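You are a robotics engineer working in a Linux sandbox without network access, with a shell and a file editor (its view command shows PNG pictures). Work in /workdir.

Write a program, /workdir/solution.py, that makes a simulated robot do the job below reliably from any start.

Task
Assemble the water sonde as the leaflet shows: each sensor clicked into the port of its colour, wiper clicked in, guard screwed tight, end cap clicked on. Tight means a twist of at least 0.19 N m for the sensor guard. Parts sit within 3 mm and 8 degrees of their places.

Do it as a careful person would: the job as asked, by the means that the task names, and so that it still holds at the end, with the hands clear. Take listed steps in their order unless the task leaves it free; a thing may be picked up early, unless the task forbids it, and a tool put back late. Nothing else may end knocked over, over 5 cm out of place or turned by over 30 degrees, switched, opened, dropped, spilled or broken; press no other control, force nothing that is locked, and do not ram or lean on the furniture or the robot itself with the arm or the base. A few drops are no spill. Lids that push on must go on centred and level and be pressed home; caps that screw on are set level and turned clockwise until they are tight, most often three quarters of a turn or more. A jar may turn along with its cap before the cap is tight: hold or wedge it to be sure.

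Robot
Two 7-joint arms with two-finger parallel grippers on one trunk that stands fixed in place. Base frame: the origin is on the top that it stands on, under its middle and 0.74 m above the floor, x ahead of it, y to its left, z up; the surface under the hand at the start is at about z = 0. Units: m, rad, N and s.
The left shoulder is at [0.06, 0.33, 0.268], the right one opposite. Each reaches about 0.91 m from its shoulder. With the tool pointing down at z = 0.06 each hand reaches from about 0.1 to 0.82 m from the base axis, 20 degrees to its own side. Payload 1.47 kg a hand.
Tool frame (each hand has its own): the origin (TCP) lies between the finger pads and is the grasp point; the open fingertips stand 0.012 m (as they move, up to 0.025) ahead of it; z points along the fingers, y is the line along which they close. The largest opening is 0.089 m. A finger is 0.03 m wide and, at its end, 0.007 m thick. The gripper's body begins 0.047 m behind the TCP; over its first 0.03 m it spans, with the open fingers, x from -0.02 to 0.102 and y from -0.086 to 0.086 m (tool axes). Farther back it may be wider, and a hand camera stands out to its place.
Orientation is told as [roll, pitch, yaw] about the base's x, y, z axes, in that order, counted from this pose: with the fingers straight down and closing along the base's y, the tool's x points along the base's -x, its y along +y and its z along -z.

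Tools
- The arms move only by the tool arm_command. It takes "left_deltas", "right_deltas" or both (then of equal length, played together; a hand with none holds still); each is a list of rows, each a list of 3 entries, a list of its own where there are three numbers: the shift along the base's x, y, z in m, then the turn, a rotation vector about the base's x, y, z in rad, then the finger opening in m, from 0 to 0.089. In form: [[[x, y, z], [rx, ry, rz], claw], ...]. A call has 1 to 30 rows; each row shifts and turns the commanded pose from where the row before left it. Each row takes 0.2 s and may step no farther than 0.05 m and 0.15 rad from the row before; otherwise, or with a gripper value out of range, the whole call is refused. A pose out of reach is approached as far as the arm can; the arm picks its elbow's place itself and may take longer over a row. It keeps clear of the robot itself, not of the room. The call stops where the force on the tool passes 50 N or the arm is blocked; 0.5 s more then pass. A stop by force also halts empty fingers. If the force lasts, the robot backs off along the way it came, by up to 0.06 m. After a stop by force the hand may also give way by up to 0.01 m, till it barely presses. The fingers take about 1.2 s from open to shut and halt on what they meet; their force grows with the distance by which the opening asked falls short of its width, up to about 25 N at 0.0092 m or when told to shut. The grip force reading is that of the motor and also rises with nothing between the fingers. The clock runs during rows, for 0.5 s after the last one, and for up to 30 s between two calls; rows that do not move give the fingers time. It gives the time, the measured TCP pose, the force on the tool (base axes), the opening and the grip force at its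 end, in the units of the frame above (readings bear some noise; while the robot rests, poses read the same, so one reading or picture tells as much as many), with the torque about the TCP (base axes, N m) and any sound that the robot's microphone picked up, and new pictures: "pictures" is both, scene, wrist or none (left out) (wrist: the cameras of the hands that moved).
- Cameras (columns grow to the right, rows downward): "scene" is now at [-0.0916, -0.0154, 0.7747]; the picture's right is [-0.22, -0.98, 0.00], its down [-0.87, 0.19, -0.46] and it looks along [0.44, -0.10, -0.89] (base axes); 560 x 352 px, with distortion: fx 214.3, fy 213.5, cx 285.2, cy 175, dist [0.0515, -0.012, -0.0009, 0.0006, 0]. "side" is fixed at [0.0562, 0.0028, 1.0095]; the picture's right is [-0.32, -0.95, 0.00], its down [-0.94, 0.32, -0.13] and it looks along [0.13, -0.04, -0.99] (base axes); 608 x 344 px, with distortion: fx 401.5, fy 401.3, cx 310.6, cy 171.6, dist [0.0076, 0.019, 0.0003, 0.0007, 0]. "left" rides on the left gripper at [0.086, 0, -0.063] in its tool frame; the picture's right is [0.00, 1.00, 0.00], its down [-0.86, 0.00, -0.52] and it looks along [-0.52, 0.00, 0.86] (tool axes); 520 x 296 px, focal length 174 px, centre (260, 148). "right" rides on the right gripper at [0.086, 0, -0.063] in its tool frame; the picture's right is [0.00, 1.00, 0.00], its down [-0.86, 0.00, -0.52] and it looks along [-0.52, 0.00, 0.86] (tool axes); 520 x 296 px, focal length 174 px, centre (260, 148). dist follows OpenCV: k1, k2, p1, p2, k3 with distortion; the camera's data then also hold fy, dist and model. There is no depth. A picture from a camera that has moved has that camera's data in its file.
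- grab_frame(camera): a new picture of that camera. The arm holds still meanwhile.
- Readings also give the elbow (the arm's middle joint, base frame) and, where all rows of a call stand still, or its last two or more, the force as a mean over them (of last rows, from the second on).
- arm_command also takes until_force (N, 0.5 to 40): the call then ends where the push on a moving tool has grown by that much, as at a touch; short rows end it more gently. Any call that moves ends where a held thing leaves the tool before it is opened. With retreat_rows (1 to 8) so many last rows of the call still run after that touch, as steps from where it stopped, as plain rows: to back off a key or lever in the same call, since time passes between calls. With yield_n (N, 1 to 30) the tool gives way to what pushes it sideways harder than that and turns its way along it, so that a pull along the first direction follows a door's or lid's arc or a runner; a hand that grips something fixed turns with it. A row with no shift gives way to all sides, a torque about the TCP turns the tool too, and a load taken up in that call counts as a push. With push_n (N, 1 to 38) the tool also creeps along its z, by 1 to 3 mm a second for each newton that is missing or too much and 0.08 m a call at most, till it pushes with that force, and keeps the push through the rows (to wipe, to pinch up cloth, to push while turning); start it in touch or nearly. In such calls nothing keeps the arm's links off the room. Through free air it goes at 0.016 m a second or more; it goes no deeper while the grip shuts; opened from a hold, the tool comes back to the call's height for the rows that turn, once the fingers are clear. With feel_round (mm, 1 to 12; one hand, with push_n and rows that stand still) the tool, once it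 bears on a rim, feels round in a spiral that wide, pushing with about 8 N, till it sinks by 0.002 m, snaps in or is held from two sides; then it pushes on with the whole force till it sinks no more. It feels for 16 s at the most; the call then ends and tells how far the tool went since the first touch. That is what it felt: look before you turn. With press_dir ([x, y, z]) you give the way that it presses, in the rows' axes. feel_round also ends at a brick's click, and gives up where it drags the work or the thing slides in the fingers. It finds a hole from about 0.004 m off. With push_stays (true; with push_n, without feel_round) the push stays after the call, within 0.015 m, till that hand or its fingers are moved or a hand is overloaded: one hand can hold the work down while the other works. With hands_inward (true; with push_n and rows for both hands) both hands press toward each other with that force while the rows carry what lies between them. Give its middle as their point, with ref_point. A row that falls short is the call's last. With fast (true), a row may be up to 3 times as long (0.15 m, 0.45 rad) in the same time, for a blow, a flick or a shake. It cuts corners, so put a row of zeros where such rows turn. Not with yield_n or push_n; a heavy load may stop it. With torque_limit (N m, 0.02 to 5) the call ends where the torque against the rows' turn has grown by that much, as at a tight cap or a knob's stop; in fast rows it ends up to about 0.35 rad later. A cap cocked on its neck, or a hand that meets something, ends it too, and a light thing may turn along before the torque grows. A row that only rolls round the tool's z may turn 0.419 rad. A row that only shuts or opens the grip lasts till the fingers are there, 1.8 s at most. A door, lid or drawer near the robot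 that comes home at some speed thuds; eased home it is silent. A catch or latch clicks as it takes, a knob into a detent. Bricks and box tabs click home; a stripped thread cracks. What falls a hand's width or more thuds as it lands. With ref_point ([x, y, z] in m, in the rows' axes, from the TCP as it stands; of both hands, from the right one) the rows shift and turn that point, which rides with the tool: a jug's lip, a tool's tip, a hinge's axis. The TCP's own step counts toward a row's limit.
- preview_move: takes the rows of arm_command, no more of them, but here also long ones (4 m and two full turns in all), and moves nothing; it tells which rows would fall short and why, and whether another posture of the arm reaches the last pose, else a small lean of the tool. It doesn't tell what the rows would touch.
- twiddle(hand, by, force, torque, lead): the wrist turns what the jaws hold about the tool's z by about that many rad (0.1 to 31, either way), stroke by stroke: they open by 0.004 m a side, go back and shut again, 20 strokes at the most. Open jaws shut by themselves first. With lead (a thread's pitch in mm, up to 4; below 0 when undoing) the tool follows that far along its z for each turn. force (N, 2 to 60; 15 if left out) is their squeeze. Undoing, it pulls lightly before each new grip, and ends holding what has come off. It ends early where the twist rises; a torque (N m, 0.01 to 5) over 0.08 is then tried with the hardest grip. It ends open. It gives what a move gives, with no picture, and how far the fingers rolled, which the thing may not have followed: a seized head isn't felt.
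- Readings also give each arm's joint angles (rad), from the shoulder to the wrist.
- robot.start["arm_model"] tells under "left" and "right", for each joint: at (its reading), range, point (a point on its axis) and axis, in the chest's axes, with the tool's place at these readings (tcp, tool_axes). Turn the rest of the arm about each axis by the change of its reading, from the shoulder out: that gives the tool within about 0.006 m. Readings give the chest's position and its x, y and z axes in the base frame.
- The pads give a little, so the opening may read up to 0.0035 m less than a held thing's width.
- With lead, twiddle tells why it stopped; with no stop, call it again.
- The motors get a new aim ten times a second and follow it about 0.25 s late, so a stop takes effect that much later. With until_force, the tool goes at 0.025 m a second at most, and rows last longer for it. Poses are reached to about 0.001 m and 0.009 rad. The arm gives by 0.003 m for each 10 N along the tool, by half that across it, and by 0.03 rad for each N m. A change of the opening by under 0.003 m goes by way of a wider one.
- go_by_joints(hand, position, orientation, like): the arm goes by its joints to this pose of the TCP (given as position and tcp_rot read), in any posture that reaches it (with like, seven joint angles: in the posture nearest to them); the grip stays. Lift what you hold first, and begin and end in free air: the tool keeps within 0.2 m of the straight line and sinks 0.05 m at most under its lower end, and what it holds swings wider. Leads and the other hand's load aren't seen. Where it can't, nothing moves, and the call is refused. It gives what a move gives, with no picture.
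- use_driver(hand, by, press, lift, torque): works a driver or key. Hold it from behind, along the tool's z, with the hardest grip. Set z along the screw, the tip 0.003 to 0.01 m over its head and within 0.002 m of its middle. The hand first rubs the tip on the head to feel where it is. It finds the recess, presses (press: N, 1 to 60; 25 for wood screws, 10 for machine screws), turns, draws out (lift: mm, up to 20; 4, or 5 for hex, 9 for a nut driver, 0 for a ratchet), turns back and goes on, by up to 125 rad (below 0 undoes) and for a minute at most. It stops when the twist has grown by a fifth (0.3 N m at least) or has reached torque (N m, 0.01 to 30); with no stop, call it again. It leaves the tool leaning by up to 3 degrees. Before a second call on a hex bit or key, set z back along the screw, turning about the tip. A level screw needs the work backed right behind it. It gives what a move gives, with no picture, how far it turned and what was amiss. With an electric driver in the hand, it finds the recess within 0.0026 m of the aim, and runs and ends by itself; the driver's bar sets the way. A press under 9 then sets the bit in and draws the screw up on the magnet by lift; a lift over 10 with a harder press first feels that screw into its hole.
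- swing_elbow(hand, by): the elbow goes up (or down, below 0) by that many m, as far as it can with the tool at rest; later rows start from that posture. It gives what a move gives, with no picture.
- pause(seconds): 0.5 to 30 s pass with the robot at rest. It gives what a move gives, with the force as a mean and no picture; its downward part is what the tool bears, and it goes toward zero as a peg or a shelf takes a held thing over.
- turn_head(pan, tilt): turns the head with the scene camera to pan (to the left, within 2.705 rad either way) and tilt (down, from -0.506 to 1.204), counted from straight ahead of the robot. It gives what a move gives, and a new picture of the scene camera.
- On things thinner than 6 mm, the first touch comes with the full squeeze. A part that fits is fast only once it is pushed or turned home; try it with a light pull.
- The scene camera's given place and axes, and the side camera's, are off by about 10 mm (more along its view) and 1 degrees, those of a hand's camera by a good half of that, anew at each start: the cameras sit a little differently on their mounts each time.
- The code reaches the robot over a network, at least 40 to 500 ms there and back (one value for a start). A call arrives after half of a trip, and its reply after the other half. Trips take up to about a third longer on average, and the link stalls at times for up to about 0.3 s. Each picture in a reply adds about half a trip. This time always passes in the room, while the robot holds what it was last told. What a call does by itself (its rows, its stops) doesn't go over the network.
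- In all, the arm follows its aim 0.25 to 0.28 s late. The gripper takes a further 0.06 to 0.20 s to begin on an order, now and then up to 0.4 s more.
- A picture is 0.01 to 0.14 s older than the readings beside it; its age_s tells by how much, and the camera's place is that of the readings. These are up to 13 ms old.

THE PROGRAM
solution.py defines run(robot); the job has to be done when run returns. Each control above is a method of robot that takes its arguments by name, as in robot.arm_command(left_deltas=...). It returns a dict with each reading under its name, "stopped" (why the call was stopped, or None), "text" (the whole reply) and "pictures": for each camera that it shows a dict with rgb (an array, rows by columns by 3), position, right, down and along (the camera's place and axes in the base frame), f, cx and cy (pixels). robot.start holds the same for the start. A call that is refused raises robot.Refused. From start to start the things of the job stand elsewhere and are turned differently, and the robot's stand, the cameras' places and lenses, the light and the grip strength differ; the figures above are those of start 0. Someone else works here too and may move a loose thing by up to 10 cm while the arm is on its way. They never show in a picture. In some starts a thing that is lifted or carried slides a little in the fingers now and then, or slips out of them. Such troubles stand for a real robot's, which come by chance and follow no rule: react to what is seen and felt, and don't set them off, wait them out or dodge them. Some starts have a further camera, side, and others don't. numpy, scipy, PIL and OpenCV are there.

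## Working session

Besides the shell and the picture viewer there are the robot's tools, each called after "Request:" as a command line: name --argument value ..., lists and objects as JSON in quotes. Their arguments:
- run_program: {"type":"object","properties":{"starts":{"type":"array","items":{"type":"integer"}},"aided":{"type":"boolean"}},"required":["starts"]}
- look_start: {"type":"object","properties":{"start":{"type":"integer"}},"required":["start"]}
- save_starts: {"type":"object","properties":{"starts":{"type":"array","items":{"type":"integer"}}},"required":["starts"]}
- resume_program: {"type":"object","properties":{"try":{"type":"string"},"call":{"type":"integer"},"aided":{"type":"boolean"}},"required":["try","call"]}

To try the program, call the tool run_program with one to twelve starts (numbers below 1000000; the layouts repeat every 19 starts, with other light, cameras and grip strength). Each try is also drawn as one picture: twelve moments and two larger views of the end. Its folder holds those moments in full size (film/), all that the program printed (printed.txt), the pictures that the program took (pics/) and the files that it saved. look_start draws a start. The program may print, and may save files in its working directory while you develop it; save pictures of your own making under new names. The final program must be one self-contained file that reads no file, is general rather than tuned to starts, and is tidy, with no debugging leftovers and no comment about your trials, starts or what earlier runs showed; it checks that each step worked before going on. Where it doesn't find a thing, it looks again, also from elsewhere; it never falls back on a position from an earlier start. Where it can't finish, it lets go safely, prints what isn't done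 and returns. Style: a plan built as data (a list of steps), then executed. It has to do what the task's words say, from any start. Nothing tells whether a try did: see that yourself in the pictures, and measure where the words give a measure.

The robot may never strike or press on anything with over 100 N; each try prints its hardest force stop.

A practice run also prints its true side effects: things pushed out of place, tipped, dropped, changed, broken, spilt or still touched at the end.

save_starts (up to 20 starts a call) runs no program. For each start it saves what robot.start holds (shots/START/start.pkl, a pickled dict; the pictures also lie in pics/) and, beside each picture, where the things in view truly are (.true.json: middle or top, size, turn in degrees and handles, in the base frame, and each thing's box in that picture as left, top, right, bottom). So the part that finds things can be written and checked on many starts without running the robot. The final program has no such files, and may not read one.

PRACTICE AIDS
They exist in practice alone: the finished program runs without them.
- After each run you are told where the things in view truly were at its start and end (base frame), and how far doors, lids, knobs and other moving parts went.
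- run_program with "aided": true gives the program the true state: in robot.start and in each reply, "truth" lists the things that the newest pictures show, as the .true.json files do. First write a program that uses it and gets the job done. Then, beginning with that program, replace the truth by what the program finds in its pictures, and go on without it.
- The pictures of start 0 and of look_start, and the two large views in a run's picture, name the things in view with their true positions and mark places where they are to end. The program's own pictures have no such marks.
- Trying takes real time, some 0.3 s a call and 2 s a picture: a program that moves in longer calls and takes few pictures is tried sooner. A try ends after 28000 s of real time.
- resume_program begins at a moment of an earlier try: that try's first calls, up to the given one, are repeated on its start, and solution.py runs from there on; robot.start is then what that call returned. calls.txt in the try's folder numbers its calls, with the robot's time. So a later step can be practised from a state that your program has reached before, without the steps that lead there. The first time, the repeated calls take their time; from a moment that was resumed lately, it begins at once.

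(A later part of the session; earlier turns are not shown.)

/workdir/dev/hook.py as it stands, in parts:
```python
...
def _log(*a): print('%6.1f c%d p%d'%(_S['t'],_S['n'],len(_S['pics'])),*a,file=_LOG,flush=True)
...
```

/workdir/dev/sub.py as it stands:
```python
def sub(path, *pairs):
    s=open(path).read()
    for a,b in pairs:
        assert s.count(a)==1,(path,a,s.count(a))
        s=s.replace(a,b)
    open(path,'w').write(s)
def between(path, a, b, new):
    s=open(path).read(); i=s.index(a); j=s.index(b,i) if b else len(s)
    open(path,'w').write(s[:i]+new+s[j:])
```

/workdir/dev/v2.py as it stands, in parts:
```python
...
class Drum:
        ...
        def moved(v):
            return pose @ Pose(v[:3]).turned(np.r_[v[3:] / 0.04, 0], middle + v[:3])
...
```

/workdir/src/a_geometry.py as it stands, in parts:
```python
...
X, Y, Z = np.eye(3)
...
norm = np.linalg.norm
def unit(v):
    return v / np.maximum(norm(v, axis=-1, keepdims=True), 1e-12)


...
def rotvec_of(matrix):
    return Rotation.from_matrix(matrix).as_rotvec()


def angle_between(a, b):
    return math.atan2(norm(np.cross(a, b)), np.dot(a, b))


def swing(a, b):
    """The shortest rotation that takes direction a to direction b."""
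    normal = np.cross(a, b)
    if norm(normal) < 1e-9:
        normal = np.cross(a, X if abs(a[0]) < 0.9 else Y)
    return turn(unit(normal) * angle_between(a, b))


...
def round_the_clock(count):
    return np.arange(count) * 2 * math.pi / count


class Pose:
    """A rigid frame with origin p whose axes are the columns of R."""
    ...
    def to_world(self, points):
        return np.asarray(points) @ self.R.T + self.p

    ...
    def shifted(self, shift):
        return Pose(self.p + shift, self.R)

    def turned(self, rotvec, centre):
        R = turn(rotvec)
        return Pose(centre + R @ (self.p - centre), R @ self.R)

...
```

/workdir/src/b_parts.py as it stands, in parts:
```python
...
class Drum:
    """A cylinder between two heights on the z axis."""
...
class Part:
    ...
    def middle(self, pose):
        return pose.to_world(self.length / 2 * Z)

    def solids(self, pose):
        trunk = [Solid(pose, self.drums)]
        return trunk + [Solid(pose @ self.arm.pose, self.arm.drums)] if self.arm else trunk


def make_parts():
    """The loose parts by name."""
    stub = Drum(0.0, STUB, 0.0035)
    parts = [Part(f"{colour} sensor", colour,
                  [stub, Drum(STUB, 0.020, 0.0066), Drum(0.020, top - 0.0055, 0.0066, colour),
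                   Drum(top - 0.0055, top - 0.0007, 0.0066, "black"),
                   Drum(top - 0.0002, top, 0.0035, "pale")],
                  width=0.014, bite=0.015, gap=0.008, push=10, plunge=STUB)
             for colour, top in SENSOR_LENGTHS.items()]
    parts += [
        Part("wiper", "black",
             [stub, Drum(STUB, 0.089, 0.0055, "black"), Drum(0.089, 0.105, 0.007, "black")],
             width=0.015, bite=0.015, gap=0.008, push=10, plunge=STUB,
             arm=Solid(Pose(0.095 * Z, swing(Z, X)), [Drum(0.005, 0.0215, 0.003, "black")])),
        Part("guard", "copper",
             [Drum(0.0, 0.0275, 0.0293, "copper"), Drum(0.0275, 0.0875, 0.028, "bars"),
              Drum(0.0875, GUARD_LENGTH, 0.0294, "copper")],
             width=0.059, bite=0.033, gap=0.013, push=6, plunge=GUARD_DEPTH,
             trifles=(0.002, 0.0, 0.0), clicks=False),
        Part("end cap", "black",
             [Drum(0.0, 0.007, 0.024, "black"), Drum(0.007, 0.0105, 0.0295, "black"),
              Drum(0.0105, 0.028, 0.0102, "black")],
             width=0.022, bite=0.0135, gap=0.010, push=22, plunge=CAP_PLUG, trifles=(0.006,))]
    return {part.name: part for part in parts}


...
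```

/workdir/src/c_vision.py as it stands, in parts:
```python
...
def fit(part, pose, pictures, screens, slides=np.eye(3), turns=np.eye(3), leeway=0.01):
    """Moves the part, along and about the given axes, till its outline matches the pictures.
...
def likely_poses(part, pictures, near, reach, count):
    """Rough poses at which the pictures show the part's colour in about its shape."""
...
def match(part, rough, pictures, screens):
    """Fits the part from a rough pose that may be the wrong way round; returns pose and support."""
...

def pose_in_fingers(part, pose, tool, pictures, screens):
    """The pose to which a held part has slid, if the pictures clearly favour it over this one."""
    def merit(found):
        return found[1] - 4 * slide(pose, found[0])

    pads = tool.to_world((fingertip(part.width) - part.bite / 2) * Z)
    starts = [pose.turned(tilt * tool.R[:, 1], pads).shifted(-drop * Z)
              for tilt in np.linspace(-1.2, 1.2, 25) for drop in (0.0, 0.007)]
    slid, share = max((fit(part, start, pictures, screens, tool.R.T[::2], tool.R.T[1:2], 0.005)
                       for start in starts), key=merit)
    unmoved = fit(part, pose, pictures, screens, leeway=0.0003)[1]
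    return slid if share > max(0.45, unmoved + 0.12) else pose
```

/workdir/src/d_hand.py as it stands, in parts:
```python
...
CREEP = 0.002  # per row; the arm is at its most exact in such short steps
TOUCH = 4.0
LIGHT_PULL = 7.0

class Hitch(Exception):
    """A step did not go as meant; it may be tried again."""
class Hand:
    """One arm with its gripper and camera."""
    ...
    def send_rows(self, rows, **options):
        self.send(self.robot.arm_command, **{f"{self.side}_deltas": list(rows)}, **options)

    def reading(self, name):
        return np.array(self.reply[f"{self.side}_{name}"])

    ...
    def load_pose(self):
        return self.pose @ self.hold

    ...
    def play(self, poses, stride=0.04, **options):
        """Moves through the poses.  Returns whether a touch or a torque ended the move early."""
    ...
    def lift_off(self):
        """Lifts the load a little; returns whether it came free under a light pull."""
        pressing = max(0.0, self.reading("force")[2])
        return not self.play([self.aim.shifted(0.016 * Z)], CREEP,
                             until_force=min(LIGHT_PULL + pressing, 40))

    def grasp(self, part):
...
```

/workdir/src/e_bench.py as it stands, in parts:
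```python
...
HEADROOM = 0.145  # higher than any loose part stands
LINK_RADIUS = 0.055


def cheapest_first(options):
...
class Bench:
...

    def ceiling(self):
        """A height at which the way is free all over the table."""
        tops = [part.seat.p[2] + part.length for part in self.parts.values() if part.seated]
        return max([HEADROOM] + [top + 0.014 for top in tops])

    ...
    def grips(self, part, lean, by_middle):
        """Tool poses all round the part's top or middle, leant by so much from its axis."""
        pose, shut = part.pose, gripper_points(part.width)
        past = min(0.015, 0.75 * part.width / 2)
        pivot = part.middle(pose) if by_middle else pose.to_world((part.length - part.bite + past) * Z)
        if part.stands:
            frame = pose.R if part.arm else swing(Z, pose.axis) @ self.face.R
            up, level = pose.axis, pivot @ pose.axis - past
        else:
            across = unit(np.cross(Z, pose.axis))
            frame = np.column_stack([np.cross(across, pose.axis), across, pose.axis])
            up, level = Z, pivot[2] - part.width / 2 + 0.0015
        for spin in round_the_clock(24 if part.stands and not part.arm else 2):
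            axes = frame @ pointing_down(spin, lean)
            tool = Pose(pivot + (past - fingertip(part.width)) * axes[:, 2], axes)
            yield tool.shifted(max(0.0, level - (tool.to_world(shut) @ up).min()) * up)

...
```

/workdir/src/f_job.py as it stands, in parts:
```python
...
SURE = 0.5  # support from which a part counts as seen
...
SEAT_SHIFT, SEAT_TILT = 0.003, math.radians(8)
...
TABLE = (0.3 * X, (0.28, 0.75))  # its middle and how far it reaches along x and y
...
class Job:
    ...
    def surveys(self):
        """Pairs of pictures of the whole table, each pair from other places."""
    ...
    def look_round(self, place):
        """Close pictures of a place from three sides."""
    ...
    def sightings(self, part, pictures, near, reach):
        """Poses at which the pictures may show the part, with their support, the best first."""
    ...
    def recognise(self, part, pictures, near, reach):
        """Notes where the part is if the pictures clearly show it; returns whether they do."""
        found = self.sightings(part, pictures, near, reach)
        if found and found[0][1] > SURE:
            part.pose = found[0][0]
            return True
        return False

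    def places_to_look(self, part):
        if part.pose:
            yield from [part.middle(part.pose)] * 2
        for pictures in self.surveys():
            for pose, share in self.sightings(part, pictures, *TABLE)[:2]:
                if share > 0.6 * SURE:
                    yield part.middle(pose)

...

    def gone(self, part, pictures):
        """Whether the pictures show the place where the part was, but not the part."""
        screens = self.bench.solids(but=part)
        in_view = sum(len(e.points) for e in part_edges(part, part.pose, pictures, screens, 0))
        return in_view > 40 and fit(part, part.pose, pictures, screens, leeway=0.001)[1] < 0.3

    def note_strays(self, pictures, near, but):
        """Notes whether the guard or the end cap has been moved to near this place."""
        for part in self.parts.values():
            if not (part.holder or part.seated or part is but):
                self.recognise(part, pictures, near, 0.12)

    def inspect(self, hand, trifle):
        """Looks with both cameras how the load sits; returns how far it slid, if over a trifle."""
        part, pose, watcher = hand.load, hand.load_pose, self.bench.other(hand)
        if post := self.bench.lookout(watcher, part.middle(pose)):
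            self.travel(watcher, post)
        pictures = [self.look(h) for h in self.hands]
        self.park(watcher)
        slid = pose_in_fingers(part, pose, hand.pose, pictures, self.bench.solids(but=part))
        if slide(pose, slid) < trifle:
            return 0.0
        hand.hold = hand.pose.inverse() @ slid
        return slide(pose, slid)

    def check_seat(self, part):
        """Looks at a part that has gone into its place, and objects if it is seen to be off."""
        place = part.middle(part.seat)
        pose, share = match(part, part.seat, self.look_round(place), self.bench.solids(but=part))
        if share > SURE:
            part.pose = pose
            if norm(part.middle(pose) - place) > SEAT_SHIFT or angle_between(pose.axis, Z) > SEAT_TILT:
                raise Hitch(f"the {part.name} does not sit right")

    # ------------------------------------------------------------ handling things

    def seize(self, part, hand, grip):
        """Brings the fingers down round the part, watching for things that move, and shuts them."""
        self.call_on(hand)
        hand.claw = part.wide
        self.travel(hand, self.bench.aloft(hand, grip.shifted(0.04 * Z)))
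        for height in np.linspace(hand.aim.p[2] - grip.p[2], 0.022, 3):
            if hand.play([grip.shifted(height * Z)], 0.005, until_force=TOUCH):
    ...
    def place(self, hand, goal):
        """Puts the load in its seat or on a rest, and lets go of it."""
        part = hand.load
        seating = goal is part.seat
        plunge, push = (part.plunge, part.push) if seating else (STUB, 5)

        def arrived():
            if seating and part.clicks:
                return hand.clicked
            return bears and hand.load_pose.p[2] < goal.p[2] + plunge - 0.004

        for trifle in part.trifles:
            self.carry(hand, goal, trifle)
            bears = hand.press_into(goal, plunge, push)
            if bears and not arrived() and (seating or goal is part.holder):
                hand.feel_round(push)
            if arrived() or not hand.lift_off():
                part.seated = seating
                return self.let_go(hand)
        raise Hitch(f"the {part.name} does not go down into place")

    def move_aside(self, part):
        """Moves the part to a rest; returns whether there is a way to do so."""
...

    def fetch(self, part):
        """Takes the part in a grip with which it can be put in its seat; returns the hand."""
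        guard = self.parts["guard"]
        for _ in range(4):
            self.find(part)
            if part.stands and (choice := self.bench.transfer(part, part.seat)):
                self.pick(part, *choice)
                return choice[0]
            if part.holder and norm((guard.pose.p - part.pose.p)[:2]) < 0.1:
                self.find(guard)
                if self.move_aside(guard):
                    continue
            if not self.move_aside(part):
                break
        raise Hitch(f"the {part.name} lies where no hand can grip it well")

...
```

```bash
cd /workdir && python - <<'E'
exec(open('dev/sub.py').read())
sub('src/b_parts.py',('[Drum(0.005, 0.0215, 0.003, "black")]','[Drum(0.005, 0.0212, 0.0033, "black")]'),
('''    def solids(self, pose):''','''    def top(self, pose):
        return pose.to_world(self.length * Z)

    def solids(self, pose):'''))
sub('src/d_hand.py',('''        pressing = max(0.0, self.reading("force")[2])
        return not self.play([self.aim.shifted(0.016 * Z)], CREEP,
                             until_force=min(LIGHT_PULL + pressing, 40))
''','''        return not self.play([self.aim.shifted(0.016 * Z)], 2 * CREEP, until_force=LIGHT_PULL)
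'''),('LIGHT_PULL = 7.0','LIGHT_PULL = 10.0'))
sub('src/e_bench.py',('''        for spin in round_the_clock(24 if part.stands and not part.arm else 2):
''','''        spins = round_the_clock(24 if part.stands else 2)
        for spin in spins[WIPER_FLATS] if part.arm and part.stands else spins:
'''),('LINK_RADIUS = 0.055\n','LINK_RADIUS = 0.055\nWIPER_FLATS = [1, 11, 13, 23]  # grips, out of 24, that meet flats of its head and miss its arm\n'))
sub('src/f_job.py',('if arrived() or not hand.lift_off():','if arrived():'))
between('src/f_job.py','    def places_to_look','    def gone(','''    def guesses(self, part):
        """Where to look for the part: where it was, where the surveys show it, then everywhere."""
        if part.pose:
            yield part.pose
        for pictures in self.surveys():
            for pose, share in self.sightings(part, pictures, *TABLE)[:2]:
                if share > 0.7 * SURE:
                    yield pose
        for aside, ahead in itertools.product((0.15, -0.15, 0.4, -0.4), (0.4, 0.18)):
            yield Pose(ahead * X + (self.bench.face.p[1] + aside) * Y)

    def find(self, part):
        """Measures the part's pose from close by."""
        for part.pose in self.guesses(part):
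            for _ in range(3):
                place = part.middle(part.pose)
                pictures = self.look_round(place)
                if len(pictures) < 2 or not self.recognise(part, pictures, place, 0.16):
                    break
                if norm(part.middle(part.pose) - place) < 0.03:
                    part.pose = settled(part, part.pose, pictures, self.bench.solids(but=part))
                    return
        raise Hitch(f"the {part.name} is nowhere to be seen")

''')
between('src/f_job.py','    def note_strays','    def inspect(','''    def note_strays(self, pictures, near, but):
        """Notes whether the guard or the end cap has been moved to near this place."""
        for part in self.bench.strays(but):
            for rough in likely_poses(part, pictures, near, 0.12, 2):
                pose, share = fit(part, rough, pictures, self.bench.solids(but=part), turns=Z[None])
                news = not part.pose or norm(part.middle(pose) - part.middle(part.pose)) > 0.015
                if news and share > 1.2 * SURE:
                    part.pose = pose

''')
between('src/f_job.py','    def check_seat','    # ------------------------------------------------------------ handling','''    def check_seat(self, part):
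        """Looks at a part that has gone into its place, and objects if it is seen to be off."""
        pictures = self.look_round(part.middle(part.seat))
        pose, share = match(part, part.seat, pictures, self.bench.solids(but=part))
        part.pose = pose if share > SURE else part.seat
        if (norm(part.top(part.pose) - part.top(part.seat)) > SEAT_SHIFT
                or angle_between(part.pose.axis, Z) > SEAT_TILT):
            raise Hitch(f"the {part.name} does not sit right")
        part.pose = Pose(part.seat.p, swing(part.pose.axis, Z) @ part.pose.R)

''')
sub('src/f_job.py',('''        guard = self.parts["guard"]
        for _ in range(4):
            self.find(part)''','''        for _ in range(4):
            self.find(part)'''),
('''            if part.holder and norm((guard.pose.p - part.pose.p)[:2]) < 0.1:
                self.find(guard)
                if self.move_aside(guard):
                    continue
            if not self.move_aside(part):
                break
''','''            if not (self.move_aside(part) or self.make_room(part)):
                break
'''),
('''    def fetch(self, part):''','''    def make_room(self, part):
        """Moves away what stands close to the part; returns whether anything was moved."""
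        for stray in self.bench.strays(but=part):
            if norm((stray.middle(stray.pose) - part.middle(part.pose))[:2]) < 0.11:
                self.find(stray)
                if self.move_aside(stray):
                    return True
        return False

    def fetch(self, part):'''))
sub('src/e_bench.py',('''    def ceiling(self):''','''    def strays(self, but):
        """The other parts that still stand about freely."""
        return [p for p in self.parts.values() if not (p.holder or p.seated or p is but)]

    def ceiling(self):'''))
sub('src/c_vision.py',('''def pose_in_fingers(''','''def settled(part, pose, pictures, screens):
    """The fitted pose, made exactly upright or level if it is so as far as can be told."""
    for axis, turns in ((Z, Z[None]), (unit(pose.axis * (X + Y)), np.array([Z, pose.axis]))):
        if angle_between(pose.axis, axis) < part.plumb:
            pose = pose.turned(rotvec_of(swing(pose.axis, axis)), part.middle(pose))
            return fit(part, pose, pictures, screens, turns=turns, leeway=0.002)[0]
    return pose


def pose_in_fingers('''))
E
cat > dev/exp5.py <<'E'


import random as _rnd
_play=Hand.play
def _p(self,poses,stride=0.04,**o):
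    part=self.load
    if part and stride==0.04 and len(poses)>3 and not _S.get('drop'+part.name):
        _S['drop'+part.name]=1
        if _rnd.random()<0.6:
            rows=self.rows(poses,stride); k=_rnd.randint(1,min(len(rows),25))
            self.send_rows([r[0] for r in rows[:k]]+[[[0,0,0],[0,0,0],part.width+0.006]]*2); self.aim=rows[k-1][1]
            _log('DROP',part.name,k,len(rows),self.load_pose.p*1e3)
            return _play(self,[self.aim.shifted(0.001*Z)]*8)
    return _play(self,poses,stride,**o)
Hand.play=_p
E
dev/build.sh dev/hook.py dev/exp5.py
```

```text
1629 solution.py
```

Request:
run_program --starts '[5,7,9,11,13,15]' --aided true

```text
start 5: the program ran to its end; ended at 2640 s after 1155 calls; force stops 0; side effects: none; picture: runs/016_start5/film.png
truly, at the start (base frame, m): oxygen sensor middle [0.252, 0.238, 0.058], turned -90.0 degrees; turbidity sensor middle [0.252, 0.162, 0.055], turned -90.0 degrees; acidity sensor middle [0.252, 0.276, 0.052], turned -90.0 degrees; salinity sensor middle [0.252, 0.124, 0.049], turned -90.0 degrees; wiper middle [0.252, 0.193, 0.068], turned -90.0 degrees; sensor guard middle [0.274, -0.127, 0.069], turned 149.0 degrees; end cap middle [0.272, -0.283, 0.024], turned 33.0 degrees; sonde leaflet middle [0.577, 0.01, 0.133], turned -89.0 degrees; sonde body middle [0.252, 0.005, 0.059], turned -90.0 degrees; sonde kit board middle [0.307, 0.005, 0.013], turned -90.0 degrees
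truly, at the end (base frame, m): oxygen sensor middle [0.362, 0.175, 0.017], turned 91.0 degrees; turbidity sensor middle [0.264, 0.017, 0.137], turned 10.0 degrees; acidity sensor middle [0.24, 0.017, 0.134], turned -105.0 degrees; salinity sensor middle [0.24, -0.007, 0.131], turned -75.0 degrees; wiper middle [0.252, 0.193, 0.068], turned -88.0 degrees; sensor guard middle [0.312, -0.211, 0.069], turned 149.0 degrees; end cap middle [0.272, -0.283, 0.024], turned 33.0 degrees
While trying to click the yellow sensor into the yellow port: the yellow sensor slipped out of the fingers.
While trying to click the blue sensor into the blue port: the blue sensor slipped out of the fingers.
While trying to click the blue sensor into the blue port: the blue sensor lies where no hand can grip it well.
While trying to click the blue sensor into the blue port: the blue sensor lies where no hand can grip it well.
While trying to click the blue sensor into the blue port: the blue sensor lies where no hand can grip it well.
While trying to click the blue sensor into the blue port: the blue sensor lies where no hand can grip it well.
While trying to click the blue sensor into the blue port: the blue sensor lies where no hand can grip it well.
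While trying to click the blue sensor into the blue port: the blue sensor lies where no hand can grip it well.
Not done: click the blue sensor into the blue port; click the wiper in; point the wiper as in the leaflet; set the guard on its thread; screw the guard tight; click the end cap on; take the hands away.

start 7: the program ran to its end; ended at 295 s after 120 calls; force stops 0; side effects: none; picture: runs/016_start7/film.png
truly, at the start (base frame, m): oxygen sensor middle [0.252, 0.238, 0.058], turned -90.0 degrees; turbidity sensor middle [0.252, 0.162, 0.055], turned -90.0 degrees; acidity sensor middle [0.252, 0.276, 0.052], turned -90.0 degrees; salinity sensor middle [0.252, 0.124, 0.049], turned -90.0 degrees; wiper middle [0.252, 0.193, 0.068], turned -90.0 degrees; sensor guard middle [0.339, -0.275, 0.069], turned -78.0 degrees; end cap middle [0.169, -0.233, 0.024], turned -41.0 degrees; sonde leaflet middle [0.577, 0.005, 0.133], turned -90.0 degrees; sonde body middle [0.252, 0.005, 0.059], turned -90.0 degrees; sonde kit board middle [0.307, 0.005, 0.013], turned -90.0 degrees
truly, at the end (base frame, m): oxygen sensor middle [0.252, 0.238, 0.058], turned -90.0 degrees; turbidity sensor middle [0.252, 0.162, 0.055], turned -90.0 degrees; acidity sensor middle [0.252, 0.276, 0.052], turned -90.0 degrees; salinity sensor middle [0.187, 0.126, 0.017], turned 165.0 degrees; wiper middle [0.252, 0.193, 0.068], turned -90.0 degrees; sensor guard middle [0.339, -0.275, 0.069], turned -78.0 degrees; end cap middle [0.169, -0.233, 0.024], turned -41.0 degrees
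While trying to click the green sensor into the green port: the green sensor slipped out of the fingers.
While trying to click the green sensor into the green port: the green sensor lies where no hand can grip it well.
While trying to click the green sensor into the green port: the green sensor lies where no hand can grip it well.
While trying to click the green sensor into the green port: the green sensor lies where no hand can grip it well.
While trying to click the green sensor into the green port: the green sensor lies where no hand can grip it well.
While trying to click the green sensor into the green port: the green sensor lies where no hand can grip it well.
While trying to click the green sensor into the green port: the green sensor lies where no hand can grip it well.
Not done: click the green sensor into the green port; click the red sensor into the red port; click the yellow sensor into the yellow port; click the blue sensor into the blue port; click the wiper in; point the wiper as in the leaflet; set the guard on its thread; screw the guard tight; click the end cap on; take the hands away.

start 9: the program ran to its end; ended at 1754 s after 826 calls; force stops 0; side effects: none; picture: runs/016_start9/film.png
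truly, at the start (base frame, m): oxygen sensor middle [0.302, 0.288, 0.058], turned -90.0 degrees; turbidity sensor middle [0.302, 0.212, 0.055], turned -90.0 degrees; acidity sensor middle [0.302, 0.326, 0.052], turned -90.0 degrees; salinity sensor middle [0.302, 0.174, 0.049], turned -90.0 degrees; wiper middle [0.302, 0.243, 0.068], turned -90.0 degrees; sensor guard middle [0.333, -0.097, 0.069], turned 126.0 degrees; end cap middle [0.204, -0.193, 0.022], turned 55.0 degrees; sonde leaflet middle [0.626, 0.026, 0.133], turned -91.0 degrees; sonde body middle [0.302, 0.055, 0.059], turned -90.0 degrees; sonde kit board middle [0.357, 0.055, 0.013], turned -90.0 degrees
truly, at the end (base frame, m): oxygen sensor middle [0.302, 0.288, 0.058], turned -90.0 degrees; turbidity sensor middle [0.302, 0.212, 0.055], turned -90.0 degrees; acidity sensor middle [0.302, 0.326, 0.052], turned -90.0 degrees; salinity sensor middle [0.412, 0.225, 0.017], turned -89.0 degrees; wiper middle [0.302, 0.243, 0.068], turned -90.0 degrees; sensor guard middle [0.412, -0.114, 0.069], turned 112.0 degrees; end cap middle [0.204, -0.193, 0.022], turned 55.0 degrees
While trying to click the green sensor into the green port: the green sensor slipped out of the fingers.
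While trying to click the green sensor into the green port: the guard slipped out of the fingers.
While trying to click the green sensor into the green port: the green sensor lies where no hand can grip it well.
While trying to click the green sensor into the green port: the green sensor lies where no hand can grip it well.
While trying to click the green sensor into the green port: the green sensor lies where no hand can grip it well.
While trying to click the green sensor into the green port: the green sensor lies where no hand can grip it well.
While trying to click the green sensor into the green port: the green sensor lies where no hand can grip it well.
Not done: click the green sensor into the green port; click the red sensor into the red port; click the yellow sensor into the yellow port; click the blue sensor into the blue port; click the wiper in; point the wiper as in the leaflet; set the guard on its thread; screw the guard tight; click the end cap on; take the hands away.

start 11: the program ran to its end; ended at 294 s after 126 calls; force stops 0; side effects: none; picture: runs/016_start11/film.png
truly, at the start (base frame, m): oxygen sensor middle [0.252, 0.138, 0.058], turned -90.0 degrees; turbidity sensor middle [0.252, 0.062, 0.055], turned -90.0 degrees; acidity sensor middle [0.252, 0.176, 0.052], turned -90.0 degrees; salinity sensor middle [0.252, 0.024, 0.049], turned -90.0 degrees; wiper middle [0.252, 0.093, 0.068], turned -90.0 degrees; sensor guard middle [0.322, -0.291, 0.069], turned -180.0 degrees; end cap middle [0.205, -0.416, 0.021], turned 152.0 degrees; sonde body middle [0.252, -0.095, 0.059], turned -90.0 degrees; sonde leaflet middle [0.577, -0.095, 0.133], turned -90.0 degrees; sonde kit board middle [0.307, -0.095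, 0.013], turned -90.0 degrees; collection tube middle [0.434, -0.19, 0.755], turned -90.0 degrees; collection tube middle [0.434, -0.15, 0.755], turned -90.0 degrees; collection tube middle [0.434, -0.23, 0.755], turned -90.0 degrees; collection tube middle [0.434, -0.27, 0.755], turned -90.0 degrees
truly, at the end (base frame, m): oxygen sensor middle [0.252, 0.138, 0.058], turned -90.0 degrees; turbidity sensor middle [0.252, 0.062, 0.055], turned -90.0 degrees; acidity sensor middle [0.244, 0.008, 0.033], turned 10.0 degrees; salinity sensor middle [0.24, -0.107, 0.131], turned -75.0 degrees; wiper middle [0.252, 0.093, 0.068], turned -90.0 degrees; sensor guard middle [0.322, -0.291, 0.069], turned -180.0 degrees; end cap middle [0.205, -0.416, 0.021], turned 152.0 degrees; sonde body middle [0.252, -0.095, 0.059], turned -90.0 degrees; sonde kit board middle [0.307, -0.095, 0.013], turned -90.0 degrees; sonde leaflet middle [0.577, -0.095, 0.133], turned -90.0 degrees; extraction kit board middle [0.539, -0.425, 0.727], turned -90.0 degrees
While trying to click the red sensor into the red port: the red sensor slipped out of the fingers.
CRASH AttributeError("'NoneType' object has no attribute 'to_world'")

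start 13: the program ran to its end; ended at 317 s after 129 calls; force stops 0; side effects: none; picture: runs/016_start13/film.png
truly, at the start (base frame, m): oxygen sensor middle [0.302, 0.238, 0.058], turned -90.0 degrees; turbidity sensor middle [0.302, 0.162, 0.055], turned -90.0 degrees; acidity sensor middle [0.302, 0.276, 0.052], turned -90.0 degrees; salinity sensor middle [0.302, 0.124, 0.049], turned -90.0 degrees; wiper middle [0.302, 0.193, 0.068], turned -90.0 degrees; sensor guard middle [0.346, -0.137, 0.069], turned -8.0 degrees; end cap middle [0.337, -0.251, 0.024], turned -21.0 degrees; sonde leaflet middle [0.627, 0.005, 0.133], turned -90.0 degrees; sonde body middle [0.302, 0.005, 0.059], turned -90.0 degrees; sonde kit board middle [0.357, 0.005, 0.013], turned -90.0 degrees
truly, at the end (base frame, m): oxygen sensor middle [0.302, 0.238, 0.058], turned -90.0 degrees; turbidity sensor middle [0.302, 0.162, 0.055], turned -90.0 degrees; acidity sensor middle [0.266, 0.27, 0.027], turned -76.0 degrees; salinity sensor middle [0.29, -0.007, 0.131], turned -75.0 degrees; wiper middle [0.302, 0.193, 0.068], turned -90.0 degrees; sensor guard middle [0.346, -0.137, 0.069], turned -9.0 degrees; end cap middle [0.337, -0.251, 0.024], turned -21.0 degrees; sonde body middle [0.302, 0.005, 0.059], turned -90.0 degrees; sonde kit board middle [0.357, 0.005, 0.013], turned -90.0 degrees; sonde leaflet middle [0.627, 0.005, 0.133], turned -90.0 degrees
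While trying to click the red sensor into the red port: the red sensor slipped out of the fingers.
CRASH AttributeError("'NoneType' object has no attribute 'to_world'")

start 15: the program ran to its end; ended at 1886 s after 843 calls; force stops 0; side effects: none; picture: runs/016_start15/film.png
truly, at the start (base frame, m): oxygen sensor middle [0.302, 0.238, 0.058], turned -90.0 degrees; turbidity sensor middle [0.302, 0.162, 0.055], turned -90.0 degrees; acidity sensor middle [0.302, 0.276, 0.052], turned -90.0 degrees; salinity sensor middle [0.302, 0.124, 0.049], turned -90.0 degrees; wiper middle [0.302, 0.193, 0.068], turned -90.0 degrees; sensor guard middle [0.393, -0.243, 0.069], turned 137.0 degrees; end cap middle [0.267, -0.211, 0.024], turned 120.0 degrees; sonde leaflet middle [0.627, 0.005, 0.133], turned -90.0 degrees; sonde body middle [0.302, 0.005, 0.059], turned -90.0 degrees; sonde kit board middle [0.357, 0.005, 0.013], turned -90.0 degrees
truly, at the end (base frame, m): oxygen sensor middle [0.302, 0.238, 0.058], turned -90.0 degrees; turbidity sensor middle [0.302, 0.162, 0.055], turned -90.0 degrees; acidity sensor middle [0.302, 0.276, 0.052], turned -90.0 degrees; salinity sensor middle [0.412, 0.245, 0.017], turned -89.0 degrees; wiper middle [0.302, 0.193, 0.068], turned -90.0 degrees; sensor guard middle [0.393, -0.243, 0.069], turned 136.0 degrees; end cap middle [0.267, -0.211, 0.024], turned 120.0 degrees
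While trying to click the green sensor into the green port: the green sensor slipped out of the fingers.
While trying to click the green sensor into the green port: the green sensor is no longer where it was.
While trying to click the green sensor into the green port: the green sensor lies where no hand can grip it well.
While trying to click the green sensor into the green port: the green sensor lies where no hand can grip it well.
While trying to click the green sensor into the green port: the green sensor lies where no hand can grip it well.
While trying to click the green sensor into the green port: the green sensor lies where no hand can grip it well.
While trying to click the green sensor into the green port: the green sensor lies where no hand can grip it well.
Not done: click the green sensor into the green port; click the red sensor into the red port; click the yellow sensor into the yellow port; click the blue sensor into the blue port; click the wiper in; point the wiper as in the leaflet; set the guard on its thread; screw the guard tight; click the end cap on; take the hands away.
```

```bash
cd /workdir
f(){ grep -E "DROP|found|grasp|inspect|put|FEEL|HITCH|STOP" runs/016_start$1/dev.log | sed -n "/DROP/,\$p" | head -$2 | cut -c1-220| sed 's/   */ /g;s/ c[0-9]* / /'; }; f 5 24; for s in 7 9 11 13 15; do echo == $s; f $s 6; done
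```

```text
 329.2 p50 DROP yellow sensor 5 21 [254.6 154.7 186.3]
 332.1 p50 HITCH the yellow sensor slipped out of the fingers
 380.0 p58 found yellow sensor at [436. 161. 18.] tilt 90.0 | err [0.7 0.2 1.3] T90 Y176.0
 407.7 p62 grasp left rot [ 0.2 32.7 87.6] q [ 0.2 0.2 -0.1 2.5 1. 0.7 -2.4] open 0.0139 foot [54.4 -0. 63.1] at [436. 161. 18.] tilt 90.0 | err [1.3 0.1 1.3] T90 Y175.0
 426.6 p64 inspect q0.54/0.40 foot moved [-0.7 0. 0.9] rot 1.8 at [252. 163. 235.] tilt 0.2 | err [2.3 0.2 0.8] T2 Y-79.0
 442.7 p64 put True [ 0.3 -0.1 10.9] F [-0.5 0. 1.6] at [252. 162. 66.] tilt 0.2 | err [1.8 0.2 0.6] T2 Y-80.0
 447.7 p64 STOP stopped in row 3 (left hand): it sank and bears again, or is held from two sides; the commanded pose is now the measured one
 447.7 p64 FEEL [-10.9 146. -82.5] F [-0.4 0.8 1.2] at [253. 162. 55.] tilt 1.1 | err [ 1. 0.5 -0.3] T1 Y-80.0
 471.0 p67 found yellow sensor at [252. 162. 54.] tilt 0.0 | err [-0.2 0.4 -0.5] T0 Y-80.0
 493.9 p71 grasp left rot [ 0. 0.1 89.9] q [ 0.6 -0.6 0.1 2.9 0.1 0.8 -0.9] open 0.0136 foot [ 0. -0. 89.1] at [252. 162. 54.] tilt 0.0 | err [ 0.1 0.4 -0.5] T0 Y-80.0
 512.9 p73 inspect q0.65/0.59 foot moved [ 2.1 -0. -1.5] rot 2.0 at [264. 18. 232.] tilt 0.3 | err [-0.6 0.3 -0. ] T0 Y10.0
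 527.0 p73 put True [-0.4 -0.3 -0.7] F [-0.8 -2.4 1. ] at [263. 17. 136.] tilt 0.1 | err [-0.7 -0.1 -0.5] T0 Y10.0
 555.4 p79 found blue sensor at [252. 238. 58.] tilt 0.0 | err [-0.1 0.5 -0.4] T0 Y-90.0
 579.3 p83 grasp left rot [ -0.3 -11.2 90.2] q [ 0.5 -0.7 0.1 3. -0.1 1. -0.9] open 0.0141 foot [15. 0. 96.8] at [252. 238. 58.] tilt 0.3 | err [ 0.3 0.4 -0.3] T0 Y-90.0
 585.2 p83 DROP blue sensor 13 15 [268.1 17. 199. ]
 588.1 p83 HITCH the blue sensor slipped out of the fingers
 641.7 p91 found blue sensor at [451. 151. 17.] tilt 90.0 | err [-1.2 0.5 -0.4] T90 Y-139.0
 673.6 p95 grasp right rot [ -0.4 0. -49.3] q [ 0.6 0.8 0.4 1.5 -0.4 0.9 -1.2] open 0.0136 foot [42.3 0. 19.4] at [450. 151. 17.] tilt 90.0 | err [-0.6 0.1 -0.2] T91 Y-139.0
 690.6 p97 inspect q0.77/0.55 foot moved [-1.4 -0. -0.3] rot 0.7 at [360. 179. 212.] tilt 89.9 | err [ 1.1 -0.1 -0.6] T90 Y90.0
 709.1 p97 put True [0.2 0.2 2.1] F [-0.2 -0.1 0.3] at [362. 176. 19.] tilt 89.9 | err [ 1.2 -0.2 -0.2] T91 Y90.0
 741.9 p100 found blue sensor at [362. 177. 18.] tilt 90.0 | err [0.6 0.3 0.7] T90 Y90.0
 765.3 p104 grasp left rot [ 0.2 0.1 -179.8] q [ 0. -0. 0.4 2.7 0. 0.4 0.5] open 0.0136 foot [42.3 0. 19.2] at [362. 177. 18.] tilt 90.0 | err [ 0.7 -0.1 0.8] T90 Y90.0
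 780.1 p106 inspect q0.80/0.73 foot moved [ 0.7 -0. -0.5] rot 0.8 at [362. 177. 206.] tilt 90.0 | err [0.1 0. 0.6] T90 Y90.0
 797.9 p106 put True [-0.2 -0.4 0.9] F [-0.7 0.3 0. ] at [362. 175. 18.] tilt 90.0 | err [-0.2 0. 0.5] T90 Y90.0
== 7
 159.2 p26 DROP green sensor 8 9 [239.3 -6.4 156.2]
 161.7 p26 HITCH the green sensor slipped out of the fingers
 200.8 p32 found green sensor at [186. 127. 18.] tilt 90.0 | err [-0.9 0.7 0.9] T90 Y165.0
 200.8 p32 HITCH the green sensor lies where no hand can grip it well
 218.4 p35 found green sensor at [186. 127. 18.] tilt 90.0 | err [-0.8 0.5 1.2] T90 Y165.0
 218.4 p35 HITCH the green sensor lies where no hand can grip it well
== 9
 163.8 p28 DROP green sensor 10 12 [293.2 62.1 156.1]
 166.3 p28 HITCH the green sensor slipped out of the fingers
 202.1 p34 found green sensor at [333. -40. 15.] tilt 90.0 | err [ 0.3 -0.3 -1.7] T90 Y151.0
 214.2 p37 found guard at [334. -97. 69.] tilt 0.0 | err [0.7 0.1 0. ] T0 Y126.0
 233.0 p41 grasp right rot [ -0.2 0. -134.9] q [ 0.1 -0.2 0.6 2.6 0.2 0.7 -0.2] open 0.0587 foot [ 0.4 0. 106.2] at [333. -97. 69.] tilt 0.2 | err [ 0.3 0.1 -0.2] T0 Y126.0
 236.8 p41 DROP guard 3 7 [333.9 -98.2 146.3]
== 11
 250.7 p38 DROP red sensor 13 14 [239.5 -83.6 188.6]
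 253.6 p38 HITCH the red sensor slipped out of the fingers
 293.9 p44 found red sensor at [243. 7. 35.] tilt 118.8 | err [-0.6 -0.7 2. ] T118 Y10.0
== 13
 282.4 p40 DROP red sensor 1 15 [301.7 276.3 68.5]
 285.1 p40 HITCH the red sensor slipped out of the fingers
 316.6 p46 found red sensor at [267. 270. 28.] tilt 106.4 | err [1.3 0.1 1.1] T107 Y-76.0
== 15
 172.2 p28 DROP green sensor 3 9 [301.4 123.9 145.7]
 174.8 p28 HITCH the green sensor slipped out of the fingers
 205.1 p34 found green sensor at [266. 126. 27.] tilt 107.7 | err [0.4 0.5 0.5] T107 Y-144.0
 229.2 p38 grasp left rot [ 0.2 17.8 -158.6] q [ 0.1 -0.4 1. 3. 0.1 0.4 1.3] open 0.0137 foot [31.9 0. 23.9] at [266. 126. 26.] tilt 107.7 | err [0.4 0.4 0.4] T107 Y-141.0
 246.3 p40 inspect q0.77/0.75 foot moved [-0.4 -0. -0.3] rot 0.2 at [412. 177. 165.] tilt 90.1 | err [-0.3 0.6 -0.4] T90 Y-89.0
 262.2 p40 put True [ 0.3 -0.2 0.6] F [-0.3 -0.2 1.5] at [412. 174. 17.] tilt 90.1 | err [0.2 0.3 0.2] T90 Y-89.0
```

```bash
cd /workdir; ls; ls dev src; wc -l src/*; cat dev/build.sh
```

```text
__pycache__
dev
pics
runs
shots
solution.py
src
src_old
start0
view
dev:
base.py
build.sh
collect.py
ev.py
exp1.py
exp2.py
exp3.py
exp4.py
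exp5.py
hook.py
load.py
mont.py
ms.py
pv.py
rect.py
sub.py
t1.py
t10.py
t11.py
t12.py
t13.py
t14.py
t15.py
t16.py
t2.py
t3.py
t4.py
t5.py
t6.py
t7.py
t8.py
t9.py
v1.py
v2.py

src:
a_geometry.py
b_parts.py
c_vision.py
d_hand.py
e_bench.py
f_job.py
  163 src/a_geometry.py
  224 src/b_parts.py
  334 src/c_vision.py
  174 src/d_hand.py
  197 src/e_bench.py
  446 src/f_job.py
 1538 total
#!/bin/sh
cd /workdir; cat src/*.py "$@" > solution.py; python -m py_compile solution.py; wc -l solution.py
```

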